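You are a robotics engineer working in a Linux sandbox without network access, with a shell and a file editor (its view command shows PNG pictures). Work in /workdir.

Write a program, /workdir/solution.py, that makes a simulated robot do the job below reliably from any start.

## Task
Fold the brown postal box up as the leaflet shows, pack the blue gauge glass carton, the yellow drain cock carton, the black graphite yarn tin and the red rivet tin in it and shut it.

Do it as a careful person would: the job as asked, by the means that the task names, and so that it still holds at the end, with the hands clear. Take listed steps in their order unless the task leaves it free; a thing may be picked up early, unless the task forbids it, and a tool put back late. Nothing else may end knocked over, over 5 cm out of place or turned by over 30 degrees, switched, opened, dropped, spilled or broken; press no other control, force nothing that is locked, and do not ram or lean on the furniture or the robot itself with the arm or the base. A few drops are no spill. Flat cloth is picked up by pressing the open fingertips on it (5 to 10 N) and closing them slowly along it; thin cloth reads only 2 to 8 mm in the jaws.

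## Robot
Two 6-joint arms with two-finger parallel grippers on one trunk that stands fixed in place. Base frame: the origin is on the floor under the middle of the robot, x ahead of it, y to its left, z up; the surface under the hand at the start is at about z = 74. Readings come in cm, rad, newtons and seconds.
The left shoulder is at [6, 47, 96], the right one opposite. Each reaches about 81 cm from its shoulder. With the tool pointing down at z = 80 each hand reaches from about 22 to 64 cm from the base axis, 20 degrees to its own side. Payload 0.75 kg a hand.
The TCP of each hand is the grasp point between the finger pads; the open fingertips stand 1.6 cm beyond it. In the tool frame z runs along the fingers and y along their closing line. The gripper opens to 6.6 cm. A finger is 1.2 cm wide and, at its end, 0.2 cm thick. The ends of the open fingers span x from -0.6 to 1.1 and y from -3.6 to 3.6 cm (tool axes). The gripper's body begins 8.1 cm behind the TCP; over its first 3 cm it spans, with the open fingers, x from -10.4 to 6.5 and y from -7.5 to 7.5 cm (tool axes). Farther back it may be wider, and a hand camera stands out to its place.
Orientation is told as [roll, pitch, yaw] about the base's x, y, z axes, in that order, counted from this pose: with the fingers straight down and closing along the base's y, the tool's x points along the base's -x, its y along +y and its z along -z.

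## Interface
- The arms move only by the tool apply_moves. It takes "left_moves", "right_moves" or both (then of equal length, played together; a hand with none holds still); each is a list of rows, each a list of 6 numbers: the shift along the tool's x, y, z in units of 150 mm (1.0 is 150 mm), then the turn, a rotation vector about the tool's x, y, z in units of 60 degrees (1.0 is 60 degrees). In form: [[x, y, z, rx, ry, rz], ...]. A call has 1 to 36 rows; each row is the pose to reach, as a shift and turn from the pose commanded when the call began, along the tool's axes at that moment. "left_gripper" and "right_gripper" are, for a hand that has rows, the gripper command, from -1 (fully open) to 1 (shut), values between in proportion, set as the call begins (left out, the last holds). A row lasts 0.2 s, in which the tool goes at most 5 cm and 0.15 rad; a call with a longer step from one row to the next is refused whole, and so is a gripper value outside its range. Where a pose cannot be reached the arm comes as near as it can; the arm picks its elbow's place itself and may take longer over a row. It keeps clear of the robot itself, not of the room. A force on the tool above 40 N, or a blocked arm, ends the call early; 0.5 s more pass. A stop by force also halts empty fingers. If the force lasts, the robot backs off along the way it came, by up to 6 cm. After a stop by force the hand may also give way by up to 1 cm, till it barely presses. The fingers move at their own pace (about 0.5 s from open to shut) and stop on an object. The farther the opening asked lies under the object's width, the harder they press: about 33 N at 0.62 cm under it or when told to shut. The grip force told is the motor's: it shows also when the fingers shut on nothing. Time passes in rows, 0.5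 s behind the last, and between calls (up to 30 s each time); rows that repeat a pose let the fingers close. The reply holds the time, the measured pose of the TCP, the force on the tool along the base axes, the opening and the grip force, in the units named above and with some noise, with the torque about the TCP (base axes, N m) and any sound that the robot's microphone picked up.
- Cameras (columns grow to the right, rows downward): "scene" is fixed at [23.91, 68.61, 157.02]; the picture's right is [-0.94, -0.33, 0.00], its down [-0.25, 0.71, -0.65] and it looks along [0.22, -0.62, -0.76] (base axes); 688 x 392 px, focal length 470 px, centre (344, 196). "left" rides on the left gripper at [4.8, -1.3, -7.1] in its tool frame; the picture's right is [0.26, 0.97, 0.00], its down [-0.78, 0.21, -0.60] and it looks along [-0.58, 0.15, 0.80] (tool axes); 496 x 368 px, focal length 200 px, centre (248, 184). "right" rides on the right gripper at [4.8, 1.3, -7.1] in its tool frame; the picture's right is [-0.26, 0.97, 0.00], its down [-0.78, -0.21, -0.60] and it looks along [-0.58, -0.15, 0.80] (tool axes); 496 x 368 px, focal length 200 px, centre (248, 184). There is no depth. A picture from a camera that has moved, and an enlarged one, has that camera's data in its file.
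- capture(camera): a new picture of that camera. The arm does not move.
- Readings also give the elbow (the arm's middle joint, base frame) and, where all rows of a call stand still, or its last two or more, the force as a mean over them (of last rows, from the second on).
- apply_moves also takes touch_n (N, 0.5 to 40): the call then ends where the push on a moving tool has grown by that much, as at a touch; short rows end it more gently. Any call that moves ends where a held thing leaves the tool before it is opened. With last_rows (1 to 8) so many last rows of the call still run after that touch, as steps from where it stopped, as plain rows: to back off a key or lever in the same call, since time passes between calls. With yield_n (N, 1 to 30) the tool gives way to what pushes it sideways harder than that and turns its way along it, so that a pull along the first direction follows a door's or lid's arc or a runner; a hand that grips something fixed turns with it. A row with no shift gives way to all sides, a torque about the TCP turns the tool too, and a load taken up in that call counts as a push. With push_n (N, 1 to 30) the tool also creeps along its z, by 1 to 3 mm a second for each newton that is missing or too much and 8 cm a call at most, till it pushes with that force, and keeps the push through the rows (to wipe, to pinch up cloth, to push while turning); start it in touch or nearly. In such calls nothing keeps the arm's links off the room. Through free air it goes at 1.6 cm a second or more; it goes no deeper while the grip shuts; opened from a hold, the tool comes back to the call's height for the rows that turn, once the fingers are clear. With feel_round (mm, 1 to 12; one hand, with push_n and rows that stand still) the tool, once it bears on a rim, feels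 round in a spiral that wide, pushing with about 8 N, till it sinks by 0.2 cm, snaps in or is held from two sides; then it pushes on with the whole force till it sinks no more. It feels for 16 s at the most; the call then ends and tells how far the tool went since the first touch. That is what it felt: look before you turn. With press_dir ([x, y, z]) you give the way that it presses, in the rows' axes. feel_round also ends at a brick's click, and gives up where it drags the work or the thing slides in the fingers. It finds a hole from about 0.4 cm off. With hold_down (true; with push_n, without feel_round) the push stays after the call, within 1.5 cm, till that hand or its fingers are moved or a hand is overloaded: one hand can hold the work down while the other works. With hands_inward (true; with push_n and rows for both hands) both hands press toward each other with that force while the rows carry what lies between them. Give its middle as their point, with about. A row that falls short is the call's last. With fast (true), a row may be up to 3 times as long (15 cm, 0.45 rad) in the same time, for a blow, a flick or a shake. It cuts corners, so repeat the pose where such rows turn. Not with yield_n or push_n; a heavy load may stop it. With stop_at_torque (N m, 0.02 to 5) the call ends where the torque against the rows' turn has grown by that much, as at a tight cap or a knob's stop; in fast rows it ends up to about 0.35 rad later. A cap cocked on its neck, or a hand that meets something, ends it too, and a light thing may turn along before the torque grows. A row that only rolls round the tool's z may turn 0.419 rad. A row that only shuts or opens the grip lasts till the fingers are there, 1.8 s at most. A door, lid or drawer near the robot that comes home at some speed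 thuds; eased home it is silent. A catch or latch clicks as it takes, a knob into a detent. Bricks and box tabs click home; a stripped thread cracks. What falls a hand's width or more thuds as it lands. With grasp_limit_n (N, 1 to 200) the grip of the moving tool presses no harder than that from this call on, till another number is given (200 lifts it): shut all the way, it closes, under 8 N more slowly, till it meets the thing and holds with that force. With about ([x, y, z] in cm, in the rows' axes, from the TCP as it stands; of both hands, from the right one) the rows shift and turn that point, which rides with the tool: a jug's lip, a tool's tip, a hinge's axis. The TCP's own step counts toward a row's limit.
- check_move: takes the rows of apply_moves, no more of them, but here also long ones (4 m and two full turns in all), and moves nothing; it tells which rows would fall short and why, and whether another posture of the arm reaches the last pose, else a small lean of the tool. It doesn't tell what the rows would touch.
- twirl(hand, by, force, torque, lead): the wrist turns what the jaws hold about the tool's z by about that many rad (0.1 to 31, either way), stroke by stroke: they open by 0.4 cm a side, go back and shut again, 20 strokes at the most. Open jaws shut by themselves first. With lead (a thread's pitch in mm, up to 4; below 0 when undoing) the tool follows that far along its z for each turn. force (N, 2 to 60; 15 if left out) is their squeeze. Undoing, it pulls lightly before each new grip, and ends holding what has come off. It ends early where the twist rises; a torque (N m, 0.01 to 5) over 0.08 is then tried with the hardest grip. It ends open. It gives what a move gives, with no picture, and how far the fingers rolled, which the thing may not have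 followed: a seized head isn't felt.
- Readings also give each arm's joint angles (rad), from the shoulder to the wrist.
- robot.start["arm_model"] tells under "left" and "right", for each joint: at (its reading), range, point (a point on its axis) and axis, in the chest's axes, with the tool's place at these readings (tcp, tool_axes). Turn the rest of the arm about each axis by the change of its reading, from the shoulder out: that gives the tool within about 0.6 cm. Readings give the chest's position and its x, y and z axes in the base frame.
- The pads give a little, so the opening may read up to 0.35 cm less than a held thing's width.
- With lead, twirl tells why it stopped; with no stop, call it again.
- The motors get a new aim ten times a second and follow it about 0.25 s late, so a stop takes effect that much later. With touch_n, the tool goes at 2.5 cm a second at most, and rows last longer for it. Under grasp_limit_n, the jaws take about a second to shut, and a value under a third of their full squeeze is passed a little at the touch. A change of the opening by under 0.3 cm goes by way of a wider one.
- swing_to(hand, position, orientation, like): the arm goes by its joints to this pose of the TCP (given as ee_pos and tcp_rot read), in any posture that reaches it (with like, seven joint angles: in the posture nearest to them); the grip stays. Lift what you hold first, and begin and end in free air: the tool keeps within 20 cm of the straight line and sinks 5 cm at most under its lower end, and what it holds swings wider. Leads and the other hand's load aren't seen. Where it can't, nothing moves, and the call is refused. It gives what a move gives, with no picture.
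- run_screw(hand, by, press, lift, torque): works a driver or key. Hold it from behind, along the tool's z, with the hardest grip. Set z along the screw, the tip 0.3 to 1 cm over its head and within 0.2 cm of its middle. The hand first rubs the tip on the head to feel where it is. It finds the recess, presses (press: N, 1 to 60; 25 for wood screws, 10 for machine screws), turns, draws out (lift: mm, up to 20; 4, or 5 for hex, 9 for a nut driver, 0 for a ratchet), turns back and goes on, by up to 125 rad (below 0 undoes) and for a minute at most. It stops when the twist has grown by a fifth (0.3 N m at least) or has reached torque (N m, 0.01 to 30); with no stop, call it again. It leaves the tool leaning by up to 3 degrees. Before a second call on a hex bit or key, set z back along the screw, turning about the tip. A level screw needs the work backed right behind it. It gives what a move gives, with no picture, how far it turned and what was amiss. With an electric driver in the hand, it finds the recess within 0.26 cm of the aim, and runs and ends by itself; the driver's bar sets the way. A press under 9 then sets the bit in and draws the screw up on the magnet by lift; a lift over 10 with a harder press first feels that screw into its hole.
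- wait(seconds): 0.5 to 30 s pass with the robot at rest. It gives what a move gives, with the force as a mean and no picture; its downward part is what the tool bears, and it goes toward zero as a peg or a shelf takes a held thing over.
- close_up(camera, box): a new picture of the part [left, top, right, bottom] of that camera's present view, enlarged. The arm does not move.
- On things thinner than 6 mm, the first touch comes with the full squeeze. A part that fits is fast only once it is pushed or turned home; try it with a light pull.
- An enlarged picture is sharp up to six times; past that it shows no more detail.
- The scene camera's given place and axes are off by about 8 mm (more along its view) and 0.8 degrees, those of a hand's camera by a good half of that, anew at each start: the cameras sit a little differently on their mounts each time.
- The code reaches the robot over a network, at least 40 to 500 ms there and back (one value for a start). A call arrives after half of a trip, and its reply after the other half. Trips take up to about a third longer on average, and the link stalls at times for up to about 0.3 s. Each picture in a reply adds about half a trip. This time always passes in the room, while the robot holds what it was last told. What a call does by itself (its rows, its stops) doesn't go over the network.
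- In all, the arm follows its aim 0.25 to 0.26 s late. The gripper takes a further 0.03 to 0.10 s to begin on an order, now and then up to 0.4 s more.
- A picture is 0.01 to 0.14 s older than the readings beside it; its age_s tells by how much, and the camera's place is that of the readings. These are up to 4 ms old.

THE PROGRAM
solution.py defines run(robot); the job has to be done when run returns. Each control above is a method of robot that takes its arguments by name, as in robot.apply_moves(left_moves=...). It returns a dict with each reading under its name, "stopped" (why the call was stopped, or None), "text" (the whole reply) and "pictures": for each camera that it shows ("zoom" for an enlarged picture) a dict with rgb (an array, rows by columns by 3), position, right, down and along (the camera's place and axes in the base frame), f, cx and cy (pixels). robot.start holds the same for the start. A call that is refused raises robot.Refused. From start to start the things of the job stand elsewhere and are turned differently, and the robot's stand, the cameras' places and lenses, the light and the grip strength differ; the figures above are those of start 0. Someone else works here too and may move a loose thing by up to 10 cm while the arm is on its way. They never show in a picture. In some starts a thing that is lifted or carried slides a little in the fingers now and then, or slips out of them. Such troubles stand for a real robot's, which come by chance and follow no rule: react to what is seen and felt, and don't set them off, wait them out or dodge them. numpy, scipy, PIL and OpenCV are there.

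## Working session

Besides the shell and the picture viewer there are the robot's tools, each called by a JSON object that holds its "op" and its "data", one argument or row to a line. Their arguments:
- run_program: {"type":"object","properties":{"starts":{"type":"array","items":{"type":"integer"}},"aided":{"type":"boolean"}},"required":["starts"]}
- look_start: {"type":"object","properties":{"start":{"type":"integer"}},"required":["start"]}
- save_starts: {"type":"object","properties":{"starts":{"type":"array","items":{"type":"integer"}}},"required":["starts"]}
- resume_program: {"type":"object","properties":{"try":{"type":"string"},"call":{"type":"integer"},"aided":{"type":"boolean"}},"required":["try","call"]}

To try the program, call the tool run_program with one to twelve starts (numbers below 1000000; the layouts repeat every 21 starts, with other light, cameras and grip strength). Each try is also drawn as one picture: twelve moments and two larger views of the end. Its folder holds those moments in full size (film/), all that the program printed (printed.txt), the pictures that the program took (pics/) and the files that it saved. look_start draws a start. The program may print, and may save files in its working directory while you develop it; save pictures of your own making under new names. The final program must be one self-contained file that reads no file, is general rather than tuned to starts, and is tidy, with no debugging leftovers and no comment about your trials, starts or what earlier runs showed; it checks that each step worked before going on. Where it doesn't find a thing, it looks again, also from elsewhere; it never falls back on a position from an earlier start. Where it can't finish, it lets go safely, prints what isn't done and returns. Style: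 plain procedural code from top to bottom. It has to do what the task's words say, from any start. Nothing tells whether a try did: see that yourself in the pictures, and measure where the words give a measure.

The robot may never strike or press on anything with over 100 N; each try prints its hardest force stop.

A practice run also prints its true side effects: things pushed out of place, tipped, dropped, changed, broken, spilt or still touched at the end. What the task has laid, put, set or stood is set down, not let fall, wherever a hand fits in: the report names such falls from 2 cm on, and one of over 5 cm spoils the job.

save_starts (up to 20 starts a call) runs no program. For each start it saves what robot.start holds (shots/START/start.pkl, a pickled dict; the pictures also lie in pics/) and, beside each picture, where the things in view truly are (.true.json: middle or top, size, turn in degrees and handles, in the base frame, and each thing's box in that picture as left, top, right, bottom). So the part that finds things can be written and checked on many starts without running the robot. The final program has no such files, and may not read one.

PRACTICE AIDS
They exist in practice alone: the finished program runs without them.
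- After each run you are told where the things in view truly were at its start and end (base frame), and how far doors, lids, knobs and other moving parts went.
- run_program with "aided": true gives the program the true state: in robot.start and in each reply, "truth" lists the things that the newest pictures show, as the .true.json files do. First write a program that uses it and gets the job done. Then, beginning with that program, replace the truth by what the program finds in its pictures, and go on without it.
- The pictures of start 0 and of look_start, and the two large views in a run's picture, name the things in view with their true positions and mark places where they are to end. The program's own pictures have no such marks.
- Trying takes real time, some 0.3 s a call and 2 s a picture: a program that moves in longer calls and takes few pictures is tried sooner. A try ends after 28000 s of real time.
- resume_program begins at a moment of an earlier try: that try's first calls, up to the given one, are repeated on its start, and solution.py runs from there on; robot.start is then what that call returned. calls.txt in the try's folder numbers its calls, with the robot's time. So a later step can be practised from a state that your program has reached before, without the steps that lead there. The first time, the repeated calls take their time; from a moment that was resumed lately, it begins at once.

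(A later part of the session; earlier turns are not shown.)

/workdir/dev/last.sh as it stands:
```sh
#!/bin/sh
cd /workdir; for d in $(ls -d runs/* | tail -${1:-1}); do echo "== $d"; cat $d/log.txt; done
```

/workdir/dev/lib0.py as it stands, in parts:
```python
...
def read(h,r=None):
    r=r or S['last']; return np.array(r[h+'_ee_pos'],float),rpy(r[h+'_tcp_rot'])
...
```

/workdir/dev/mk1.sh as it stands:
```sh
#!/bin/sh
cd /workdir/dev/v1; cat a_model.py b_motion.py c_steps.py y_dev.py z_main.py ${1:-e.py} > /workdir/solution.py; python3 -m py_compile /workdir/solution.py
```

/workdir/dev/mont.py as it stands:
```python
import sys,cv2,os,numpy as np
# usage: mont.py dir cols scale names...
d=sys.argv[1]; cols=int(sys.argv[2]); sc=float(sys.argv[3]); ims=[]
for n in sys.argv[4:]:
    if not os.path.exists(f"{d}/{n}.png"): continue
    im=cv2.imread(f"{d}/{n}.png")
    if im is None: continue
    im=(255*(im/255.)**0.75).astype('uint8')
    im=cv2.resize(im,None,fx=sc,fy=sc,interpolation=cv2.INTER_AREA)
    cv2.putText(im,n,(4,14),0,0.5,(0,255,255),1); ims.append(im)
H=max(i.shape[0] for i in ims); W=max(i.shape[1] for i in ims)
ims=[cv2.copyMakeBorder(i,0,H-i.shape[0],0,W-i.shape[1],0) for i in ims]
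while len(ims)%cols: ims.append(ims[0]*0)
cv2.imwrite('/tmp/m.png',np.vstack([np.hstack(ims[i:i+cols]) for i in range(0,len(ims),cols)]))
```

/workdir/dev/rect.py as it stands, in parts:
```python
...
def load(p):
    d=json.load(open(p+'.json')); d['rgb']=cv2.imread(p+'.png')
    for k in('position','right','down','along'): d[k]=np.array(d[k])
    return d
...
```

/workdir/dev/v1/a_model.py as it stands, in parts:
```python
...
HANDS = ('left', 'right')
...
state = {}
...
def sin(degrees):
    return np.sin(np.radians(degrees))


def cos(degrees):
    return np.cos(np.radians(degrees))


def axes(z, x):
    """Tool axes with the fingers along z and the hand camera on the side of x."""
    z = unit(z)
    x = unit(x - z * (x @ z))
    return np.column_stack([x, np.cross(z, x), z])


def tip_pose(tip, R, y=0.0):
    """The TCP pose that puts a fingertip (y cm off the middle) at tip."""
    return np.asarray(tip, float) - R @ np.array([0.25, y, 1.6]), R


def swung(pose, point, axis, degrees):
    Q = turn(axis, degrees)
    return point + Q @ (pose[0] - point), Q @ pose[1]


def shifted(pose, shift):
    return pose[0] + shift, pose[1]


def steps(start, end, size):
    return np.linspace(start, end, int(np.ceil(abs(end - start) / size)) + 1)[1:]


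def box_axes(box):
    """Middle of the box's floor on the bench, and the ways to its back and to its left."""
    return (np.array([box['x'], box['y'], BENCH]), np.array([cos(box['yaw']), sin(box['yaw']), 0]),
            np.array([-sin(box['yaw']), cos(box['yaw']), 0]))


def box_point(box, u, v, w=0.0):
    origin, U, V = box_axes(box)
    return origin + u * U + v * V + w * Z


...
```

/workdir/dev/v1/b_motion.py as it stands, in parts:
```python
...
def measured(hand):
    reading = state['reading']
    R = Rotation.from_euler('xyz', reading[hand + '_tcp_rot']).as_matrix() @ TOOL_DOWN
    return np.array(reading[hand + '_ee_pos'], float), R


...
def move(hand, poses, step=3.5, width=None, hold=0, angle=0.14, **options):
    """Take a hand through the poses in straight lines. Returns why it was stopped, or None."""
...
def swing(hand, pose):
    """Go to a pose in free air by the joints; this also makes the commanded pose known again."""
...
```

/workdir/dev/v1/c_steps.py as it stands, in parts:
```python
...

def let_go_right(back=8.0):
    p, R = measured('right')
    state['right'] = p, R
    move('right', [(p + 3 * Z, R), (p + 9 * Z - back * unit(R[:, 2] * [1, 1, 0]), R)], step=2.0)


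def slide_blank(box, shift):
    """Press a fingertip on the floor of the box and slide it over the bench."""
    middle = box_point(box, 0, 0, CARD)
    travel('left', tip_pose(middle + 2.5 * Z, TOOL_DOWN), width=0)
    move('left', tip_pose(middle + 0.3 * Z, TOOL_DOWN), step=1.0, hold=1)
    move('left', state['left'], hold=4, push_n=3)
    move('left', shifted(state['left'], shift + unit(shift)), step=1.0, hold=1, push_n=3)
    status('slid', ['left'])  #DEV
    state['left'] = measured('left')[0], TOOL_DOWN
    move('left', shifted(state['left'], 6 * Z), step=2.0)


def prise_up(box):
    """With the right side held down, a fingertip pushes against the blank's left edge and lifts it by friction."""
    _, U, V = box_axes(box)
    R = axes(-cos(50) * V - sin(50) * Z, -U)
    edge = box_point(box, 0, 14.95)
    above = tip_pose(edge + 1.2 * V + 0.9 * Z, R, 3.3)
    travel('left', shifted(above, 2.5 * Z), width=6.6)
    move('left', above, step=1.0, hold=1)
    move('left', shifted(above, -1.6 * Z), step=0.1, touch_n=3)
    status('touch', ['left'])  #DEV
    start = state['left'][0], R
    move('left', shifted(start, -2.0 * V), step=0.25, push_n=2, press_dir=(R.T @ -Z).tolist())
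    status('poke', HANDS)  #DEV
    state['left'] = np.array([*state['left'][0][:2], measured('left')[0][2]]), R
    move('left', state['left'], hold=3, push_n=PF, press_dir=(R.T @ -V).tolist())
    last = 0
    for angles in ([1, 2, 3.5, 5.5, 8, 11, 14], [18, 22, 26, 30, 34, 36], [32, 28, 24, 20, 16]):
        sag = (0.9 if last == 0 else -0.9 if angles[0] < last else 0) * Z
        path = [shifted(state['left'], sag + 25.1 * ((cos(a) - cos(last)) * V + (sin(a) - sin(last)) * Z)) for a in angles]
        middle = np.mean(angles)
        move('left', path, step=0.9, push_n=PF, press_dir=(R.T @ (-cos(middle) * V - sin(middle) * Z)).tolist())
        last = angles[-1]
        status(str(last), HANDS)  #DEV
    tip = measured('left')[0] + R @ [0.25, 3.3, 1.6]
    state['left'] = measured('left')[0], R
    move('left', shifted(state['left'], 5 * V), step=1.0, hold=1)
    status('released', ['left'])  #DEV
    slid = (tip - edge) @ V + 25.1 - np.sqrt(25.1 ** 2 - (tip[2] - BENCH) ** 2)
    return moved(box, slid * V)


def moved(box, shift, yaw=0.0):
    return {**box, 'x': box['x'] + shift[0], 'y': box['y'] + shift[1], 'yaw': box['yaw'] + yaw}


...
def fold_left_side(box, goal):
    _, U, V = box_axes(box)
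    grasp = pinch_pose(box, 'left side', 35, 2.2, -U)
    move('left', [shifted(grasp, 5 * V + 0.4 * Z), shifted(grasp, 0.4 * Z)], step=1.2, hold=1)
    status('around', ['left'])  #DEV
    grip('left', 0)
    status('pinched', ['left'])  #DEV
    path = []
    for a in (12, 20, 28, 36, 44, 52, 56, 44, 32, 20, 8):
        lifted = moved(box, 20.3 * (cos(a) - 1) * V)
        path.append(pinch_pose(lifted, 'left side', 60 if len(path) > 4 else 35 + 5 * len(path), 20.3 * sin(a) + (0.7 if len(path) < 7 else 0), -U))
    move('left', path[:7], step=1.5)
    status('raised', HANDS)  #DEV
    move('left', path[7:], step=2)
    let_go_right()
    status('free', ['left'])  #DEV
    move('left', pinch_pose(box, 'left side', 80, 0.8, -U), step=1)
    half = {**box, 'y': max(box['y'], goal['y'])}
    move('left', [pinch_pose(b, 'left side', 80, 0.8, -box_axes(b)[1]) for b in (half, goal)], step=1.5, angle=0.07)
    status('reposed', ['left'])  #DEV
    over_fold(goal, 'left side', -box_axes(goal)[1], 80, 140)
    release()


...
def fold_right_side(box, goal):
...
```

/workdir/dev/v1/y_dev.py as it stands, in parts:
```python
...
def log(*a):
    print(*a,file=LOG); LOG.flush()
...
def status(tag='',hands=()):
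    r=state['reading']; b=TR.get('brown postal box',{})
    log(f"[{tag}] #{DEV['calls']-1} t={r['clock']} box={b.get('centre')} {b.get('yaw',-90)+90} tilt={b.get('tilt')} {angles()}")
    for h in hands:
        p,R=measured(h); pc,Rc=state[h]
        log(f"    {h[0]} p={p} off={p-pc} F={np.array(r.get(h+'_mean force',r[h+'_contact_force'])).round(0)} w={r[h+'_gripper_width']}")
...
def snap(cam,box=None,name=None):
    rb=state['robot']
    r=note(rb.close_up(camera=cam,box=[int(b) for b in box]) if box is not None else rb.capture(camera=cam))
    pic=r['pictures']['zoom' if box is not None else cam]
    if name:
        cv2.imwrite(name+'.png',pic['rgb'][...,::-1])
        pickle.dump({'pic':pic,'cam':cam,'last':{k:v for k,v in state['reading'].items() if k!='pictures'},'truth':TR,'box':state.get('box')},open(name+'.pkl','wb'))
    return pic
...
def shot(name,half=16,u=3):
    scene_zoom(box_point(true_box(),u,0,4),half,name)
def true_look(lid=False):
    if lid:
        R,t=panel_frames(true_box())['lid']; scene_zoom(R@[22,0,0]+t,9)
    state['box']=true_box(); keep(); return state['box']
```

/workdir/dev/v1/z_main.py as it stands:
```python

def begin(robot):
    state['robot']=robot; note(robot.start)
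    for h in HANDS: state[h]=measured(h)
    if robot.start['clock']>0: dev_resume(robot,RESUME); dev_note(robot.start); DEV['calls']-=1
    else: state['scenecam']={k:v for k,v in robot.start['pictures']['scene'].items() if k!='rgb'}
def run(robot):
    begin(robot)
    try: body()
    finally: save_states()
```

```bash
sh /workdir/dev/last.sh
```

```text
== runs/024_start10
resumed 17.1 17.1
36 0 6 0.3 0 F [-0.  6.] [10.  9.] tip [1.56 0.6 ] [-0.18  0.48] lift [[0.0, 1.0, -11.0, -0.7], [0.0, 0.0, -10.0, -2.0]] R v -13.4 blank moved -0.3
30 0 6 0.3 0 F [1. 6.] [10.  4.] tip [1.5  0.62] [-0.    0.46] lift [[2.0, 7.0, -11.0, -0.1], [5.0, 8.0, -10.0, -0.2], [10.0, 7.0, -10.0, -0.6]] R v -13.0 blank moved -0.4
30 0 4 0.5 0 F [-1.  6.] [9. 6.] tip [1.57 0.46] [0.06 0.33] lift [[2.0, 4.0, -12.0, -0.1], [5.0, 5.0, -11.0, -0.2], [10.0, 3.0, -10.0, -0.5]] R v -13.0 blank moved -0.0
36 0 4 0.5 0 F [-0.  6.] [10.  6.] tip [1.53 0.67] [-0.18  0.48] lift [[2.0, 5.0, -10.0, -0.1], [0.0, 0.0, -9.0, -0.5]] R v -12.9 blank moved -0.2
42 0 6 0.3 0 F [0. 6.] [10. 10.] tip [1.61 0.46] [-0.23  0.29] lift [[2.0, 8.0, -10.0, -0.1], [5.0, 7.0, -10.0, -0.3], [10.0, 5.0, -9.0, -0.6]] R v -12.3 blank moved -0.6
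33 0 8 0.5 0 F [0. 6.] [12.  6.] tip [1.63 0.51] [-0.4   0.37] lift [[2.0, 8.0, -12.0, -0.2], [5.0, 9.0, -10.0, -0.4], [10.0, 7.0, -10.0, -0.7]] R v -11.5 blank moved -0.9
[hold lean 40.0 want [41.49 12.14 75.99]] #66 t=122.4 box=[40.4, 28.3, 74.2] 21.0 tilt=0 
    r p=[42.14 13.05 75.45] off=[0. 0. 0.] F=[ -7. -14.  16.] w=0.01
33 0.2 6 0.5 0 F [1. 6.] [ 9. 10.] tip [1.62 0.41] [0.89 0.31] lift [[0.0, 0.0, -11.0, -0.8], [0.0, -1.0, -10.0, -1.7]] R v -14.3 blank moved 0.2
27 0 6 0.5 0 F [-0.  6.] [9. 3.] tip [1.62 0.47] [0.04 0.34] lift [[2.0, 7.0, -11.0, -0.1], [5.0, 8.0, -10.0, -0.2], [10.0, 6.0, -10.0, -0.5]] R v -14.3 blank moved 0.0
  !! STOP left stopped in row 3 (left hand): the force on the tool passed its limit at 47 N (the readings
85 0 6 0.3 0 F [5. 9.] [  1. -10.] tip [7.44 2.09] [4.49 4.89] lift [[0.0, 1.0, -9.0, -0.9], [0.0, 1.0, -8.0, -1.9]] R v -14.3 blank moved 0.1
```

```bash
cd /workdir; python3 - <<'EOF'
import re
p='dev/v1/c_steps.py'; s=open(p).read()
a=s.index('def let_go_right'); b=s.index('def slide_blank')
s=s[:a]+'''def let_go(hand, rise=13.0):
    """Lift a pressing hand off; its command lies some way under the surface."""
    move(hand, shifted(state[hand], rise * Z), step=2.5)
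    state[hand] = measured(hand)[0] + 0.8 * Z, state[hand][1]


def push(hand, way, force, rows, path=None, **options):
    """Creep along way till the hand pushes with that force, and keep it up along the path."""
    return move(hand, path or state[hand], hold=rows, push_n=force, press_dir=(state[hand][1].T @ way).tolist(), **options)


'''+s[b:]
a=s.index('def prise_up'); b=s.index('def moved')
s=s[:a]+'''def prise_up(box):
    """With the right side held down, a fingertip pushes against the blank's left edge and lifts it by friction."""
    _, U, V = box_axes(box)
    R = axes(-cos(29) * V - sin(29) * Z, -U)
    above = tip_pose(box_point(box, 0, 16.6, 1.0), R, 3.3)
    swing('left', shifted(above, 7 * Z))
    move('left', above, step=1.5, hold=1, width=6.6)
    push('left', -Z, 3, 6)
    push('left', -V, 6, 14)
    status('poke', HANDS)  #DEV
    hinge = measured('left')[0] + R @ [0.25, 3.3, 1.6] - 25.1 * V
    state['left'] = measured('left')[0], R
    last, reach = 0, 25.1
    for angle in (9, 21, 33, 22, 11):
        middle = (angle + last) / 2
        path = [swung(state['left'], hinge, U, a - last) for a in steps(last, angle, 1.3 if angle == 9 else 2.5)]
        push('left', -cos(middle) * V - sin(middle) * Z, 6, 0, path)
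        p, R = measured('left')
        reach, last = np.linalg.norm(p + R @ [0.25, 3.3, 1.6] - hinge), angle
        status(f'{angle} reach {reach:.1f}', ['left'])  #DEV
        if reach < 23.6:
            break
    state['left'] = measured('left')[0], state['left'][1]
    move('left', shifted(state['left'], 7 * V + (0 if last == 11 else 4) * Z), step=1.5)
    state['left'] = measured('left')[0], state['left'][1]
    status('released', ['left'])  #DEV
    return last == 11


'''+s[b:]
s=s.replace("    let_go_right()\n","    let_go('right')\n")
open(p,'w').write(s)
EOF
cat > dev/v1/e.py <<'EOF'
RESUME='/workdir/runs/022_start10'
def body():
    box=true_look()
    for k in range(3):
        if prise_up(true_look()): break
    shot('a')
    box=true_look(); b=TR['brown postal box']
    box=moved(box,20.3/2*(1-cos(b['tilt']))*box_axes(box)[2])
    goal={**box,'x':37,'y':30,'yaw':0}
    fold_left_side(box,goal)
    shot('b')
    box=true_look()
    fold_right_side(box,{**box,'x':35,'y':24,'yaw':0})
    shot('c'); status('end')
EOF
sh dev/mk1.sh
```

```text
(no output)
```

{"op": "resume_program", "data": {
  "try": "022_start10",
  "call": 8,
  "aided": true
}}

```text
start 10: the program ran to its end; ended at 104 s after 40 calls; force stops 0; side effects: none; picture: runs/025_start10/film.png
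truly, at the start (base frame, cm): brown postal box middle [42.6, 28.2, 74.1], turned -63.0 degrees; blue gauge glass carton middle [43.2, -1.3, 76.0], turned -82.0 degrees; brown postal box inside top [42.8, 28.2, 74.3], turned -63.0 degrees; yellow drain cock carton middle [31.6, -2.5, 76.0], turned -82.0 degrees; black graphite yarn tin middle [44.5, -10.4, 75.9], turned -82.0 degrees; red rivet tin middle [32.9, -11.6, 75.9], turned -82.0 degrees; order board middle [37.6, -5.9, 74.5], turned -82.0 degrees; brown postal box front wall middle [33.6, 23.6, 74.1], turned to -0.0 degrees (shut 90.0, open 0.0); brown postal box wall top middle [31.2, 22.3, 74.1], turned to -0.0 degrees (shut 90.0, open 0.0); brown postal box inner wall middle [28.8, 21.1, 74.1], turned to -0.0 degrees (shut 90.0, open 0.0); brown postal box right front ear middle [39.2, 12.3, 74.1], turned to -0.0 degrees (shut 90.0, open 0.0); brown postal box right side middle [48.3, 17.0, 74.1], turned to 0.0 degrees (shut 90.0, open 0.0); brown postal box left front ear middle [27.8, 34.7, 74.1], turned to -0.0 degrees (shut 90.0, open 0.0); brown postal box left side middle [36.9, 39.4, 74.1], turned to 0.0 degrees (shut 90.0, open 0.0); brown postal box back wall middle [51.6, 32.7, 74.1], turned to -0.0 degrees (shut 90.0, open 0.0); brown postal box right back ear middle [57.2, 21.5, 74.1], turned to 0.0 degrees (shut 90.0, open 0.0)
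truly, at the end (base frame, cm): brown postal box middle [37.8, 28.8, 74.2], turned -64.0 degrees; brown postal box inside top [38.0, 28.8, 74.3], turned -64.0 degrees; yellow drain cock carton middle [31.6, -2.5, 76.0], turned -82.0 degrees; black graphite yarn tin middle [44.5, -10.4, 75.9], turned -82.0 degrees; red rivet tin middle [32.9, -11.6, 75.9], turned -82.0 degrees; brown postal box right side middle [43.3, 17.5, 74.2], turned to -0.0 degrees (shut 90.0, open 0.0); brown postal box right front ear middle [34.1, 13.0, 74.2], turned to 0.2 degrees (shut 90.0, open 0.0); brown postal box right back ear middle [52.3, 21.8, 74.2], turned to 0.3 degrees (shut 90.0, open 0.0); brown postal box front wall middle [28.8, 24.4, 74.2], turned to 0.0 degrees (shut 90.0, open 0.0); brown postal box wall top middle [26.3, 23.2, 74.2], turned to -0.0 degrees (shut 90.0, open 0.0); brown postal box inner wall middle [23.9, 22.0, 74.2], turned to -0.0 degrees (shut 90.0, open 0.0); brown postal box back wall middle [46.9, 33.1, 74.2], turned to -0.0 degrees (shut 90.0, open 0.0); order board middle [37.6, -5.9, 74.5], turned -82.0 degrees; brown postal box left front ear middle [23.2, 35.6, 74.2], turned to 0.0 degrees (shut 90.0, open 0.0); brown postal box left side middle [32.4, 40.1, 74.2], turned to 0.1 degrees (shut 90.0, open 0.0); brown postal box right lid wing middle [60.8, 27.0, 74.2], turned to 0.0 degrees (shut 90.0, open 0.0)
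truly, parts that move: brown postal box front wall turns from 90 (shut) to 0 (open) degrees: -0 at the start, -0 to -0 on the way, 0 at the end; brown postal box wall top turns from 90 (shut) to 0 (open) degrees: -0 at the start, -0 to -0 on the way, -0 at the end; brown postal box inner wall turns from 90 (shut) to 0 (open) degrees: -0 at the start, -0 to -0 on the way, -0 at the end; brown postal box right front ear turns from 90 (shut) to 0 (open) degrees: -0 at the start, -0 to 0.2 on the way, 0.2 at the end; brown postal box right side turns from 90 (shut) to 0 (open) degrees: 0 at the start, -0.1 to 0 on the way, -0 at the end; brown postal box left front ear turns from 90 (shut) to 0 (open) degrees: -0 at the start, -0 to -0 on the way, 0 at the end; brown postal box left side turns from 90 (shut) to 0 (open) degrees: 0 at the start, 0 to 0.1 on the way, 0.1 at the end; brown postal box back wall turns from 90 (shut) to 0 (open) degrees: -0 at the start, -0 to -0 on the way, -0 at the end
```

```bash
sh /workdir/dev/last.sh
```

```text
== runs/025_start10
resumed 17.1 17.1
  !! short left [ 1.74 -3.26 -0.8 ] 0deg goal [30.94 43.85 78.66] t=27.2
[poke] #12 t=27.2 box=[37.9, 29.0, 74.2] 26.0 tilt=0 
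    l p=[32.68 40.59 77.86] off=[ 1.74 -3.26 -0.8 ] F=[0. 1. 3.] w=6.59
    r p=[41.83 15.25 75.36] off=[ 0.35  0.51 -0.02] F=[ 0.  2. 19.] w=0.01
[9 reach 23.3] #13 t=29.4 box=[37.9, 29.0, 74.2] 26.0 tilt=0 
    l p=[33.55 38.1  81.04] off=[ 0.48 -1.7  -0.67] F=[ 4.  1. -9.] w=6.59
[released] #14 t=31.3 box=[37.9, 29.0, 74.2] 26.0 tilt=0 
    l p=[30.57 44.34 85.25] off=[0. 0. 0.] F=[ 4.  1. -8.] w=6.59
  !! short left [ 1.71 -3.39 -0.72] 0deg goal [30.94 43.85 78.66] t=40.2
[poke] #18 t=40.2 box=[37.9, 29.0, 74.2] 26.0 tilt=0 
    l p=[32.65 40.46 77.94] off=[ 1.71 -3.39 -0.72] F=[0. 1. 3.] w=6.59
    r p=[41.85 15.25 75.36] off=[ 0.37  0.51 -0.02] F=[-0.  0. 19.] w=0.01
[9 reach 23.3] #19 t=42.4 box=[37.9, 29.0, 74.2] 26.0 tilt=0 
    l p=[33.54 38.02 81.11] off=[ 0.5  -1.65 -0.68] F=[  3.   1. -10.] w=6.59
[released] #20 t=44.3 box=[37.9, 29.0, 74.2] 26.0 tilt=0 
    l p=[30.35 44.07 85.3 ] off=[0. 0. 0.] F=[ 2.  1. -8.] w=6.59
  !! short left [ 1.54 -3.51 -0.71] 0deg goal [30.94 43.85 78.66] t=53.3
[poke] #24 t=53.3 box=[37.9, 29.0, 74.2] 26.0 tilt=0 
    l p=[32.48 40.34 77.95] off=[ 1.54 -3.51 -0.71] F=[0. 1. 3.] w=6.59
    r p=[41.84 15.26 75.34] off=[ 0.36  0.52 -0.04] F=[-0.  0. 19.] w=0.01
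[9 reach 23.4] #25 t=55.6 box=[37.9, 29.0, 74.2] 26.0 tilt=0 
    l p=[33.33 38.01 81.13] off=[ 0.46 -1.54 -0.67] F=[  3.   1. -10.] w=6.59
[released] #26 t=57.5 box=[37.9, 29.0, 74.2] 26.0 tilt=0 
    l p=[30.29 44.16 85.25] off=[0. 0. 0.] F=[ 3. -0. -8.] w=6.59
[around] #28 t=61.2 box=[37.9, 29.0, 74.2] 26.0 tilt=0 
    l p=[32.53 40.84 78.94] off=[0.12 0.02 0.18] F=[-2.  1.  3.] w=6.59
[pinched] #29 t=63.2 box=[37.9, 29.0, 74.2] 26.0 tilt=0 
    l p=[32.48 40.83 78.91] off=[0.07 0.01 0.15] F=[-1. -0.  1.] w=0.0
[raised] #30 t=67.5 box=[37.9, 29.0, 74.2] 26.0 tilt=0 
    l p=[36.56 32.09 94.53] off=[-0.27  0.32 -0.18] F=[-8.  2. -2.] w=0.0
    r p=[41.84 15.26 75.34] off=[ 0.36  0.52 -0.04] F=[-1.  0. 19.] w=0.01
  !! short right [-0.4  -0.87 -6.94] 5deg goal [41.48 14.74 88.38] t=72.6
[free] #32 t=72.6 box=[37.8, 28.8, 74.2] 26.0 tilt=0 
    l p=[33.21 39.83 80.52] off=[0.22 0.19 0.51] F=[ 0. -0.  4.] w=0.0
[reposed] #34 t=76.5 box=[37.8, 28.8, 74.2] 26.0 tilt=0 
    l p=[36.87 40.78 78.5 ] off=[-0.38  0.01  0.1 ] F=[-8.  0.  2.] w=0.0
[left side 140] #35 t=79.9 box=[37.8, 28.8, 74.2] 26.0 tilt=0 
    l p=[37.04 37.8  77.01] off=[-0.21  0.32  0.11] F=[-6.  5.  5.] w=0.0
[released] #38 t=85.4 box=[37.8, 28.8, 74.2] 26.0 tilt=0 
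    l p=[36.73 41.9  83.35] off=[-0.52  0.09 -0.66] F=[ 0. -0. -8.] w=3.54
  !! short left [-3.16 10.18  6.14] 22deg goal [45.59 13.4  79.49] t=87.9
  !! short left [-1.15  6.14  7.56] 22deg goal [43.62 17.44 77.89] t=88.9
[around] #41 t=88.9 box=[37.8, 28.8, 74.2] 26.0 tilt=0 
    l p=[42.47 23.58 85.45] off=[-1.15  6.14  7.56] F=[-7.  5.  1.] w=4.64
  !! short left [-1.11  6.1   7.4 ] 22deg goal [43.62 17.44 77.89] t=90.6
[pinched] #42 t=90.6 box=[37.8, 28.8, 74.2] 26.0 tilt=0 
    l p=[42.51 23.54 85.29] off=[-1.11  6.1   7.4 ] F=[-11.   8.   1.] w=0.0
  !! short left [0.17 5.67 6.2 ] 22deg goal [41.3  22.19 76.9 ] t=95.2
[right side 140] #43 t=95.2 box=[37.8, 28.8, 74.2] 26.0 tilt=0 
    l p=[41.47 27.86 83.1 ] off=[0.17 5.67 6.2 ] F=[ 3. -1.  3.] w=0.0
  !! short left [-0.9   6.36  6.83] 22deg goal [42.74 19.23 78.1 ] t=97.8
  !! short left [-1.56  7.91  7.63] 21deg goal [35.25 13.23 78.2 ] t=100.2
  !! short left [-1.59  7.94  7.65] 21deg goal [35.25 13.23 78.2 ] t=101.8
  !! short left [-2.41  9.97  7.26] 21deg goal [35.25 12.19 84.11] t=103.1
[released] #47 t=103.1 box=[37.8, 28.8, 74.2] 26.0 tilt=0 
    l p=[32.84 22.16 91.37] off=[-2.41  9.97  7.26] F=[ 1. -1. -6.] w=3.52
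[end] #48 t=103.1 box=[37.8, 28.8, 74.2] 26.0 tilt=0 
```

```bash
cd /workdir; ls runs/025_start10 runs/025_start10/film; sed -n 8,16p runs/025_start10/calls.txt | cut -c1-400; sed -n 8,16p runs/024_start10/calls.txt | cut -c1-300
```

```text
runs/025_start10:
a.pkl
a.png
b.pkl
b.png
c.pkl
c.png
calls.txt
film
film.png
log.txt
pics
printed.txt
solution.py
states.pkl

runs/025_start10/film:
00_15s.png
01_21s.png
02_32s.png
03_40s.png
04_45s.png
05_61s.png
06_68s.png
07_80s.png
08_85s.png
09_91s.png
10_103s.png
11_104s.png
8 17.1 s apply_moves
9 19.4 s swing_to
10 21.3 s apply_moves
11 23.5 s apply_moves
12 27.2 s apply_moves
13 29.4 s apply_moves
14 31.3 s apply_moves
15 32.4 s swing_to
16 34.4 s apply_moves
8 17.1 s apply_moves
9 20.0 s swing_to
10 21.3 s apply_moves
11 23.5 s apply_moves
12 27.2 s apply_moves
13 27.4 s close_up
14 29.5 s apply_moves
15 31.2 s apply_moves
16 32.9 s apply_moves
```

View /workdir/runs/025_start10/film.png

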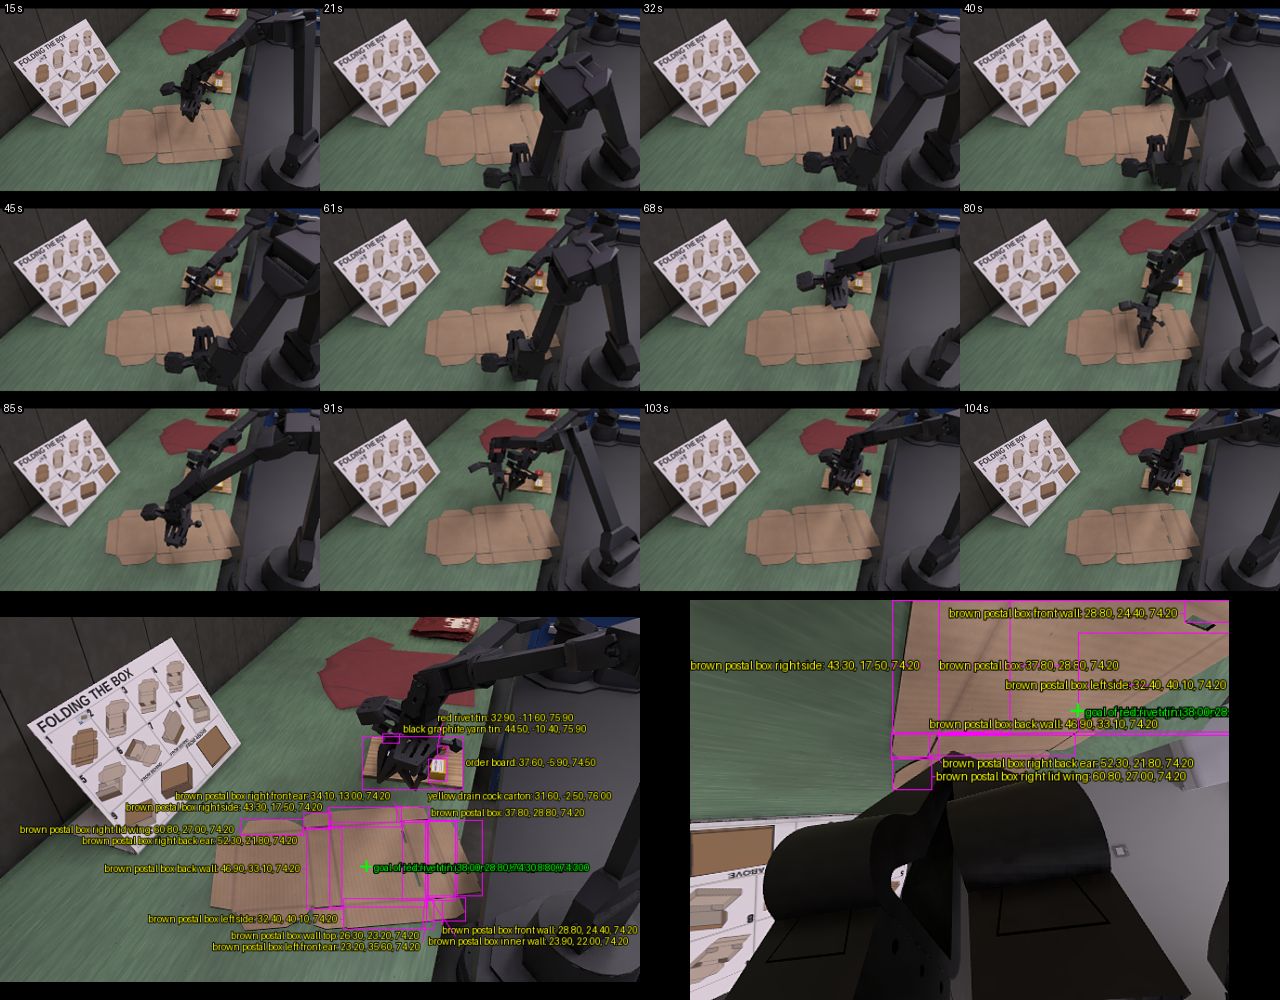

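```bash
cd /workdir; cat > dev/v1/e.py <<'EOF'
RESUME='/workdir/runs/022_start10'
def body():
    box=true_look(); _,U,V=box_axes(box)
    def rep(tag):
        p,R=measured('left'); t=p+R@[0.25,3.3,1.6]-box_point(box,0,14.95); F=np.array(state['reading'].get('left_mean force',state['reading']['left_contact_force']))
        log(tag,f"t={state['reading']['clock']} tip v={t@V:.2f} z={t[2]:.2f} F v={F@V:.1f} z={F[2]:.1f} lean={np.degrees(np.arcsin(-R[2,2])):.1f}")
    for up in (7,2):
        R = axes(-cos(29) * V - sin(29) * Z, -U)
        above = tip_pose(box_point(box, 0, 16.6, 1.0), R, 3.3)
        swing('left', shifted(above, up * Z)); rep('swung'); log(state['reading']['left_joint angles'])
        move('left', above, step=1.5, hold=1, width=6.6); rep('above')
        for k in range(4): push('left',-Z,3,4); rep('p3')
        snap('left',[275,130,357,191],name=f'a{up}')
        for k in range(2): push('left',-Z,6,4); rep('p6')
        for k in range(2): push('left',-Z,2,4); rep('p2')
        for k in range(3): push('left',-V,6,5); rep('v6')
        snap('left',[275,130,357,191],name=f'b{up}')
        move('left',shifted(state['left'],4*V+3*Z),step=1.5); rep('off')
EOF
sh dev/mk1.sh
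```

```text
(no output)
```

{"op": "resume_program", "data": {
  "try": "022_start10",
  "call": 8,
  "aided": true
}}

```text
start 10: the program ran to its end; ended at 69 s after 32 calls; force stops 0; side effects: post box right side is still touched; picture: runs/026_start10/film.png
truly, at the start (base frame, cm): brown postal box middle [42.6, 28.2, 74.1], turned -63.0 degrees; blue gauge glass carton middle [43.2, -1.3, 76.0], turned -82.0 degrees; brown postal box inside top [42.8, 28.2, 74.3], turned -63.0 degrees; yellow drain cock carton middle [31.6, -2.5, 76.0], turned -82.0 degrees; black graphite yarn tin middle [44.5, -10.4, 75.9], turned -82.0 degrees; red rivet tin middle [32.9, -11.6, 75.9], turned -82.0 degrees; order board middle [37.6, -5.9, 74.5], turned -82.0 degrees; brown postal box front wall middle [33.6, 23.6, 74.1], turned to -0.0 degrees (shut 90.0, open 0.0); brown postal box wall top middle [31.2, 22.3, 74.1], turned to -0.0 degrees (shut 90.0, open 0.0); brown postal box inner wall middle [28.8, 21.1, 74.1], turned to -0.0 degrees (shut 90.0, open 0.0); brown postal box right front ear middle [39.2, 12.3, 74.1], turned to -0.0 degrees (shut 90.0, open 0.0); brown postal box right side middle [48.3, 17.0, 74.1], turned to 0.0 degrees (shut 90.0, open 0.0); brown postal box left front ear middle [27.8, 34.7, 74.1], turned to -0.0 degrees (shut 90.0, open 0.0); brown postal box left side middle [36.9, 39.4, 74.1], turned to 0.0 degrees (shut 90.0, open 0.0); brown postal box back wall middle [51.6, 32.7, 74.1], turned to -0.0 degrees (shut 90.0, open 0.0); brown postal box right back ear middle [57.2, 21.5, 74.1], turned to 0.0 degrees (shut 90.0, open 0.0)
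truly, at the end (base frame, cm): brown postal box middle [37.9, 29.0, 74.2], turned -64.0 degrees; blue gauge glass carton middle [43.2, -1.3, 76.0], turned -82.0 degrees; brown postal box inside top [38.1, 29.1, 74.3], turned -64.0 degrees; yellow drain cock carton middle [31.6, -2.5, 76.0], turned -82.0 degrees; red rivet tin middle [32.9, -11.6, 75.9], turned -82.0 degrees; brown postal box right side middle [43.5, 17.7, 74.1], turned to -0.1 degrees (shut 90.0, open 0.0); brown postal box right front ear middle [34.2, 13.2, 74.2], turned to 0.2 degrees (shut 90.0, open 0.0); brown postal box left side middle [32.4, 40.3, 74.2], turned to 0.1 degrees (shut 90.0, open 0.0); brown postal box right back ear middle [52.5, 22.1, 74.2], turned to 0.3 degrees (shut 90.0, open 0.0); brown postal box left back ear middle [41.4, 44.7, 74.2], turned to 0.2 degrees (shut 90.0, open 0.0); brown postal box left front ear middle [23.2, 35.8, 74.2], turned to 0.0 degrees (shut 90.0, open 0.0); brown postal box front wall middle [28.9, 24.6, 74.2], turned to 0.0 degrees (shut 90.0, open 0.0); brown postal box wall top middle [26.4, 23.4, 74.2], turned to -0.0 degrees (shut 90.0, open 0.0); brown postal box back wall middle [47.0, 33.4, 74.2], turned to -0.0 degrees (shut 90.0, open 0.0); brown postal box inner wall middle [24.0, 22.2, 74.2], turned to -0.0 degrees (shut 90.0, open 0.0); order board middle [37.6, -5.9, 74.5], turned -82.0 degrees
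truly, parts that move: brown postal box front wall turns from 90 (shut) to 0 (open) degrees: -0 at the start, -0 to -0 on the way, 0 at the end; brown postal box wall top turns from 90 (shut) to 0 (open) degrees: -0 at the start, -0 to -0 on the way, -0 at the end; brown postal box inner wall turns from 90 (shut) to 0 (open) degrees: -0 at the start, -0 to -0 on the way, -0 at the end; brown postal box right front ear turns from 90 (shut) to 0 (open) degrees: -0 at the start, -0 to 0.2 on the way, 0.2 at the end; brown postal box right side turns from 90 (shut) to 0 (open) degrees: 0 at the start, -0.1 to 0 on the way, -0.1 at the end; brown postal box left front ear turns from 90 (shut) to 0 (open) degrees: -0 at the start, -0 to -0 on the way, 0 at the end; brown postal box left side turns from 90 (shut) to 0 (open) degrees: 0 at the start, 0 to 0.1 on the way, 0.1 at the end; brown postal box back wall turns from 90 (shut) to 0 (open) degrees: -0 at the start, -0 to -0 on the way, -0 at the end
```

```bash
cd /workdir; sh /workdir/dev/last.sh | grep -v short; python3 dev/mont.py $(ls -d runs/* | tail -1) 2 1 a7 b7 a2 b2
```

```text
== runs/026_start10
resumed 17.1 17.1
swung t=19.4 tip v=1.70 z=7.62 F v=1.1 z=-7.2 lean=29.2
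[-0.628, 0.237, 0.0, 2.613, 1.239, 1.136, -1.239]
above t=21.6 tip v=1.70 z=0.87 F v=0.5 z=7.5 lean=29.0
p3 t=23.4 tip v=1.65 z=0.48 F v=-0.1 z=6.5 lean=29.0
p3 t=25.1 tip v=1.65 z=0.03 F v=-0.1 z=6.5 lean=28.9
p3 t=26.9 tip v=1.64 z=-0.41 F v=-0.7 z=6.6 lean=28.9
p3 t=28.6 tip v=1.66 z=-0.49 F v=1.1 z=9.9 lean=28.7
p6 t=30.8 tip v=1.66 z=-0.51 F v=3.3 z=12.8 lean=28.5
p6 t=32.5 tip v=1.66 z=-0.52 F v=3.6 z=12.9 lean=28.3
p2 t=34.3 tip v=1.66 z=-0.52 F v=3.6 z=10.6 lean=28.3
p2 t=36.1 tip v=1.65 z=-0.52 F v=3.7 z=10.1 lean=28.3
v6 t=38.1 tip v=1.59 z=-0.54 F v=11.0 z=15.4 lean=28.4
v6 t=40.1 tip v=1.59 z=-0.54 F v=11.6 z=15.5 lean=28.4
v6 t=42.1 tip v=1.58 z=-0.54 F v=11.0 z=15.6 lean=28.4
off t=44.1 tip v=5.03 z=2.05 F v=-0.8 z=-9.5 lean=29.0
swung t=45.2 tip v=1.68 z=2.62 F v=1.6 z=-9.5 lean=28.8
[-0.63, 0.482, 0.0, 2.585, 1.342, 1.084, -1.47]
above t=46.5 tip v=1.52 z=1.00 F v=0.2 z=5.7 lean=29.0
p3 t=48.2 tip v=1.51 z=0.60 F v=0.1 z=6.5 lean=28.9
p3 t=50.0 tip v=1.49 z=0.16 F v=-0.6 z=6.3 lean=28.9
p3 t=51.7 tip v=1.51 z=-0.26 F v=-0.1 z=7.0 lean=28.9
p3 t=53.5 tip v=1.54 z=-0.47 F v=0.1 z=10.1 lean=28.9
p6 t=55.5 tip v=1.53 z=-0.48 F v=1.4 z=12.5 lean=28.8
p6 t=57.3 tip v=1.53 z=-0.48 F v=2.9 z=12.7 lean=28.8
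p2 t=59.0 tip v=1.53 z=-0.47 F v=2.6 z=8.6 lean=28.7
p2 t=60.7 tip v=1.53 z=-0.47 F v=3.0 z=9.9 lean=28.7
v6 t=62.7 tip v=1.33 z=-0.49 F v=8.9 z=5.8 lean=28.8
v6 t=64.6 tip v=1.24 z=-0.47 F v=10.0 z=5.6 lean=28.8
v6 t=66.6 tip v=1.03 z=-0.48 F v=10.1 z=5.5 lean=28.8
off t=68.5 tip v=4.61 z=2.21 F v=0.8 z=-10.3 lean=29.1
```

View /tmp/m.png

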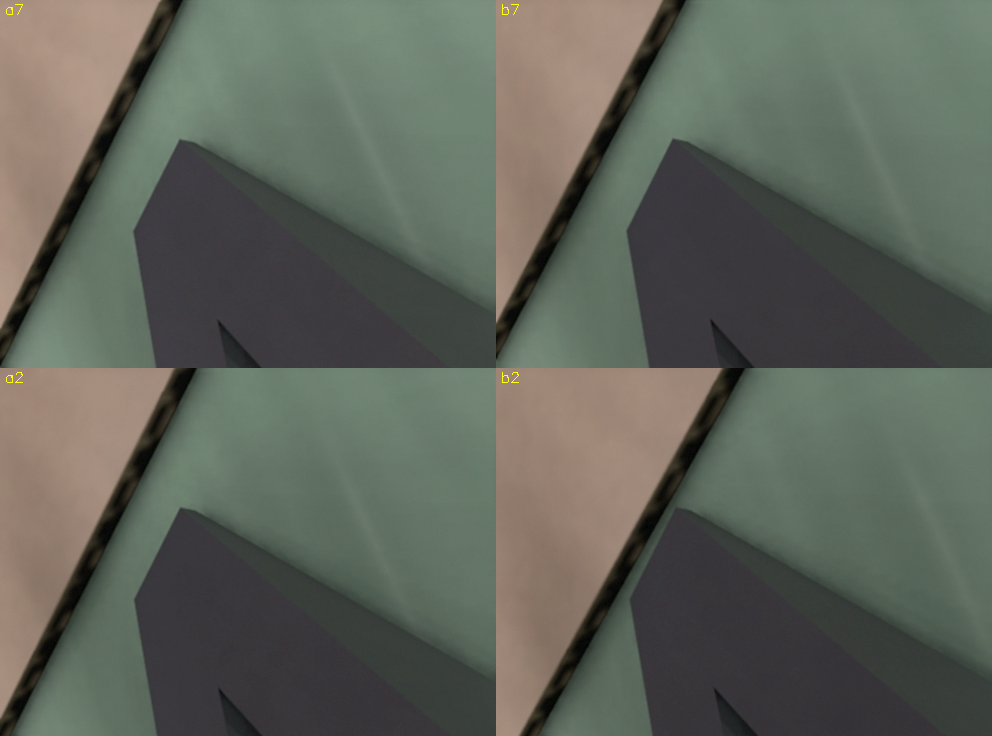

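```bash
cd /workdir; python3 - <<'EOF'
import pickle
for f in ['runs/024_start10/a0.pkl','runs/024_start10/b0.pkl','runs/024_start10/c0.pkl','runs/026_start10/b2.pkl','runs/023_start10/f0.pkl']:
    d=pickle.load(open(f,'rb')); l=d['last']; print(f,l['left_joint angles'],l['left_ee_pos'],l['left_contact_force'])
EOF
python3 dev/mont.py runs/024_start10 3 0.7 a0 b0 c0
```

```text
runs/024_start10/a0.pkl [-0.459, 0.482, 0.0, 2.606, -1.604, -0.941, 1.653] [31.88, 41.78, 78.09] [-6.2, 7.8, 8.6]
runs/024_start10/b0.pkl [-0.524, 0.565, 0.0, 2.553, -1.655, -1.047, 1.611] [32.42, 42.36, 78.12] [-5.9, 8.8, 3.5]
runs/024_start10/c0.pkl [-0.335, 0.422, 0.0, 2.564, -1.625, -0.827, 1.803] [33.22, 40.91, 77.81] [-9.7, 6.4, 10.0]
runs/026_start10/b2.pkl [-0.604, 0.628, 0.0, 2.56, 1.459, 1.063, -1.602] [31.23, 43.32, 77.18] [-5.5, 8.2, 6.0]
runs/023_start10/f0.pkl [-0.375, 0.524, 0.0, 2.58, 1.686, 0.935, -1.525] [33.81, 40.81, 77.25] [-5.6, 8.1, 5.1]
```

View /tmp/m.png

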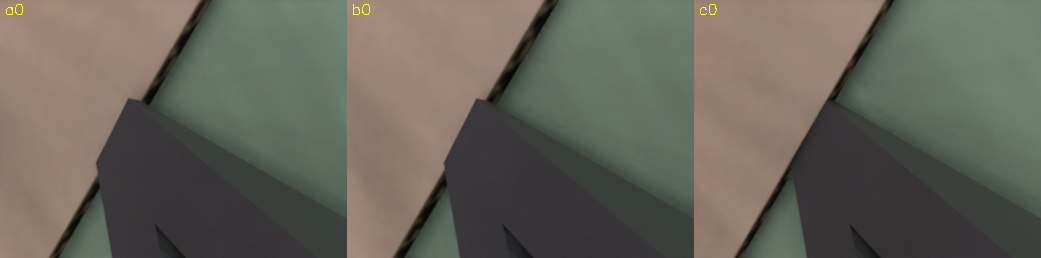

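```bash
cd /workdir; python3 - <<'EOF'
import pickle, numpy as np
np.set_printoptions(precision=3,suppress=True,linewidth=200)
for s in (0,10):
    d=pickle.load(open(f'shots/{s}/start.pkl','rb'))
    print([k for k in d])
    for h in ('left','right') if s==0 else ('left',):
        m=d['arm_model'][h]
        print(h, {k:(v if k!='joints' else None) for k,v in m.items()} if isinstance(m,dict) else m)
        for j in m.get('joints',[]): print('  ',j)
    print(d['chest position'],d['chest axes'])
    print({k:v for k,v in d['pictures']['left'].items() if k!='rgb'})
EOF
cat dev/rect.py
```

```text
['stopped', 'text', 'clock', 'left_ee_pos', 'left_tcp_rot', 'left_contact_force', 'left_torque', 'left_gripper_width', 'left_grip_force', 'left_joint angles', 'left_elbow', 'right_ee_pos', 'right_tcp_rot', 'right_contact_force', 'right_torque', 'right_gripper_width', 'right_grip_force', 'right_joint angles', 'right_elbow', 'chest position', 'chest axes', 'pictures', 'arm_model']
left {'at': [0.88471, 0.16668, 0.0, 1.43292, 0.00017, 1.5591, 0.88122], 'range': [[-3.05433, 3.05433], [-1.81514, 1.22173], [0.0, 0.0], [0.03491, 3.10669], [-3.05433, 3.05433], [-1.8326, 2.19911], [-3.05433, 3.05433]], 'point': [[6.0, 47.0, -4.81], [6.0, 47.0, 0.0], [6.0, 47.0, 0.0], [12.87, 38.6, 28.6], [25.54, 23.14, 28.02], [31.87, 15.4, 27.73], [31.75, 15.54, 17.26]], 'axis': [[0.0, 0.0, -1.0], [0.7738, 0.6335, 0.0], [0.0, 0.0, 0.0], [0.7738, 0.6335, 0.0], [-0.6332, 0.7734, 0.0288], [0.7738, 0.6335, -0.0002], [0.0111, -0.0131, 0.9999]], 'slides': [False, False, False, False, False, False, False], 'tcp': [31.66, 15.66, 7.76], 'tool_axes': [[-0.9999, 0.0027, 0.0103], [0.0028, 0.9999, 0.0131], [-0.0103, 0.0131, -0.9999]]}
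right {'at': [0.73688, 0.24731, 0.0, 1.52943, 0.00175, 1.38038, 0.72972], 'range': [[-3.05433, 3.05433], [-1.81514, 1.22173], [0.0, 0.0], [0.03491, 3.10669], [-3.05433, 3.05433], [-1.8326, 2.19911], [-3.05433, 3.05433]], 'point': [[6.0, -47.0, -4.8], [6.0, -47.0, 0.0], [6.0, -47.0, 0.0], [15.71, -38.18, 27.63], [30.21, -25.03, 23.54], [37.46, -18.45, 21.49], [37.33, -18.55, 11.02]], 'axis': [[0.0, 0.0, 1.0], [-0.672, 0.7406, 0.0], [0.0, 0.0, 0.0], [-0.672, 0.7406, 0.0], [0.7249, 0.6578, -0.2045], [-0.6717, 0.7408, 0.0017], [-0.0127, -0.0092, -0.9999]], 'slides': [False, False, False, False, False, False, False], 'tcp': [37.22, -18.64, 1.52], 'tool_axes': [[-0.9999, -0.006, 0.012], [-0.0061, 0.9999, -0.0092], [-0.0119, -0.0092, -0.9999]]}
[-0.0, 0.0, 96.0] [[1.0, 0.0004, 0.0], [-0.0004, 1.0, 0.0], [0.0, 0.0, 1.0]]
{'position': array([ 26.92,  14.23, 110.77]), 'right': array([-0.253,  0.967,  0.016]), 'down': array([0.783, 0.195, 0.59 ]), 'along': array([ 0.568,  0.162, -0.807]), 'f': 199.6, 'cx': 248.0, 'cy': 184.0, 'age_s': 0.015}
['stopped', 'text', 'clock', 'left_ee_pos', 'left_tcp_rot', 'left_contact_force', 'left_torque', 'left_gripper_width', 'left_grip_force', 'left_joint angles', 'left_elbow', 'right_ee_pos', 'right_tcp_rot', 'right_contact_force', 'right_torque', 'right_gripper_width', 'right_grip_force', 'right_joint angles', 'right_elbow', 'chest position', 'chest axes', 'pictures', 'arm_model']
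left {'at': [0.63931, 0.159, 0.0, 1.46782, 0.00349, 1.52961, 0.6346], 'range': [[-3.05433, 3.05433], [-1.81514, 1.22173], [0.0, 0.0], [0.03491, 3.10669], [-3.05433, 3.05433], [-1.8326, 2.19911], [-3.05433, 3.05433]], 'point': [[6.0, 47.0, -4.8], [6.0, 47.0, 0.0], [6.0, 47.0, 0.0], [14.53, 40.66, 28.68], [30.55, 28.74, 27.56], [38.57, 22.78, 27.0], [38.42, 22.85, 16.52]], 'axis': [[0.0, 0.0, -1.0], [0.5967, 0.8025, 0.0], [0.0, 0.0, 0.0], [0.5967, 0.8025, 0.0], [-0.8012, 0.5958, 0.056], [0.5965, 0.8026, -0.0035], [0.014, -0.006, 0.9999]], 'slides': [False, False, False, False, False, False, False], 'tcp': [38.29, 22.9, 7.03], 'tool_axes': [[-0.9999, 0.0038, 0.0132], [0.0039, 1.0, 0.006], [-0.0132, 0.006, -0.9999]]}
[0.01, -0.02, 95.99] [[1.0, 0.0004, 0.0], [-0.0004, 1.0, 0.0], [0.0, 0.0, 1.0]]
{'position': array([ 33.57,  21.71, 110.04]), 'right': array([-0.253,  0.968,  0.009]), 'down': array([0.785, 0.2  , 0.586]), 'along': array([ 0.566,  0.155, -0.81 ]), 'f': 199.6, 'cx': 248.0, 'cy': 184.0, 'age_s': 0.11}
import json,numpy as np,cv2,sys
def load(p):
    d=json.load(open(p+'.json')); d['rgb']=cv2.imread(p+'.png')
    for k in('position','right','down','along'): d[k]=np.array(d[k])
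    return d
def proj(d,P):
    Q=P-d['position']; z=Q@d['along']
    return np.stack([d['cx']+d['f']*(Q@d['right'])/z,d['cy']+d['f']*(Q@d['down'])/z],-1)
def rectify(d,x0,x1,y0,y1,z,s):
    X,Y=np.meshgrid(np.arange(x0,x1,1/s),np.arange(y1,y0,-1/s))
    uv=proj(d,np.stack([X,Y,np.full_like(X,z)],-1)).astype('float32')-0.5
    return cv2.remap(d['rgb'],uv[...,0],uv[...,1],cv2.INTER_CUBIC)
```

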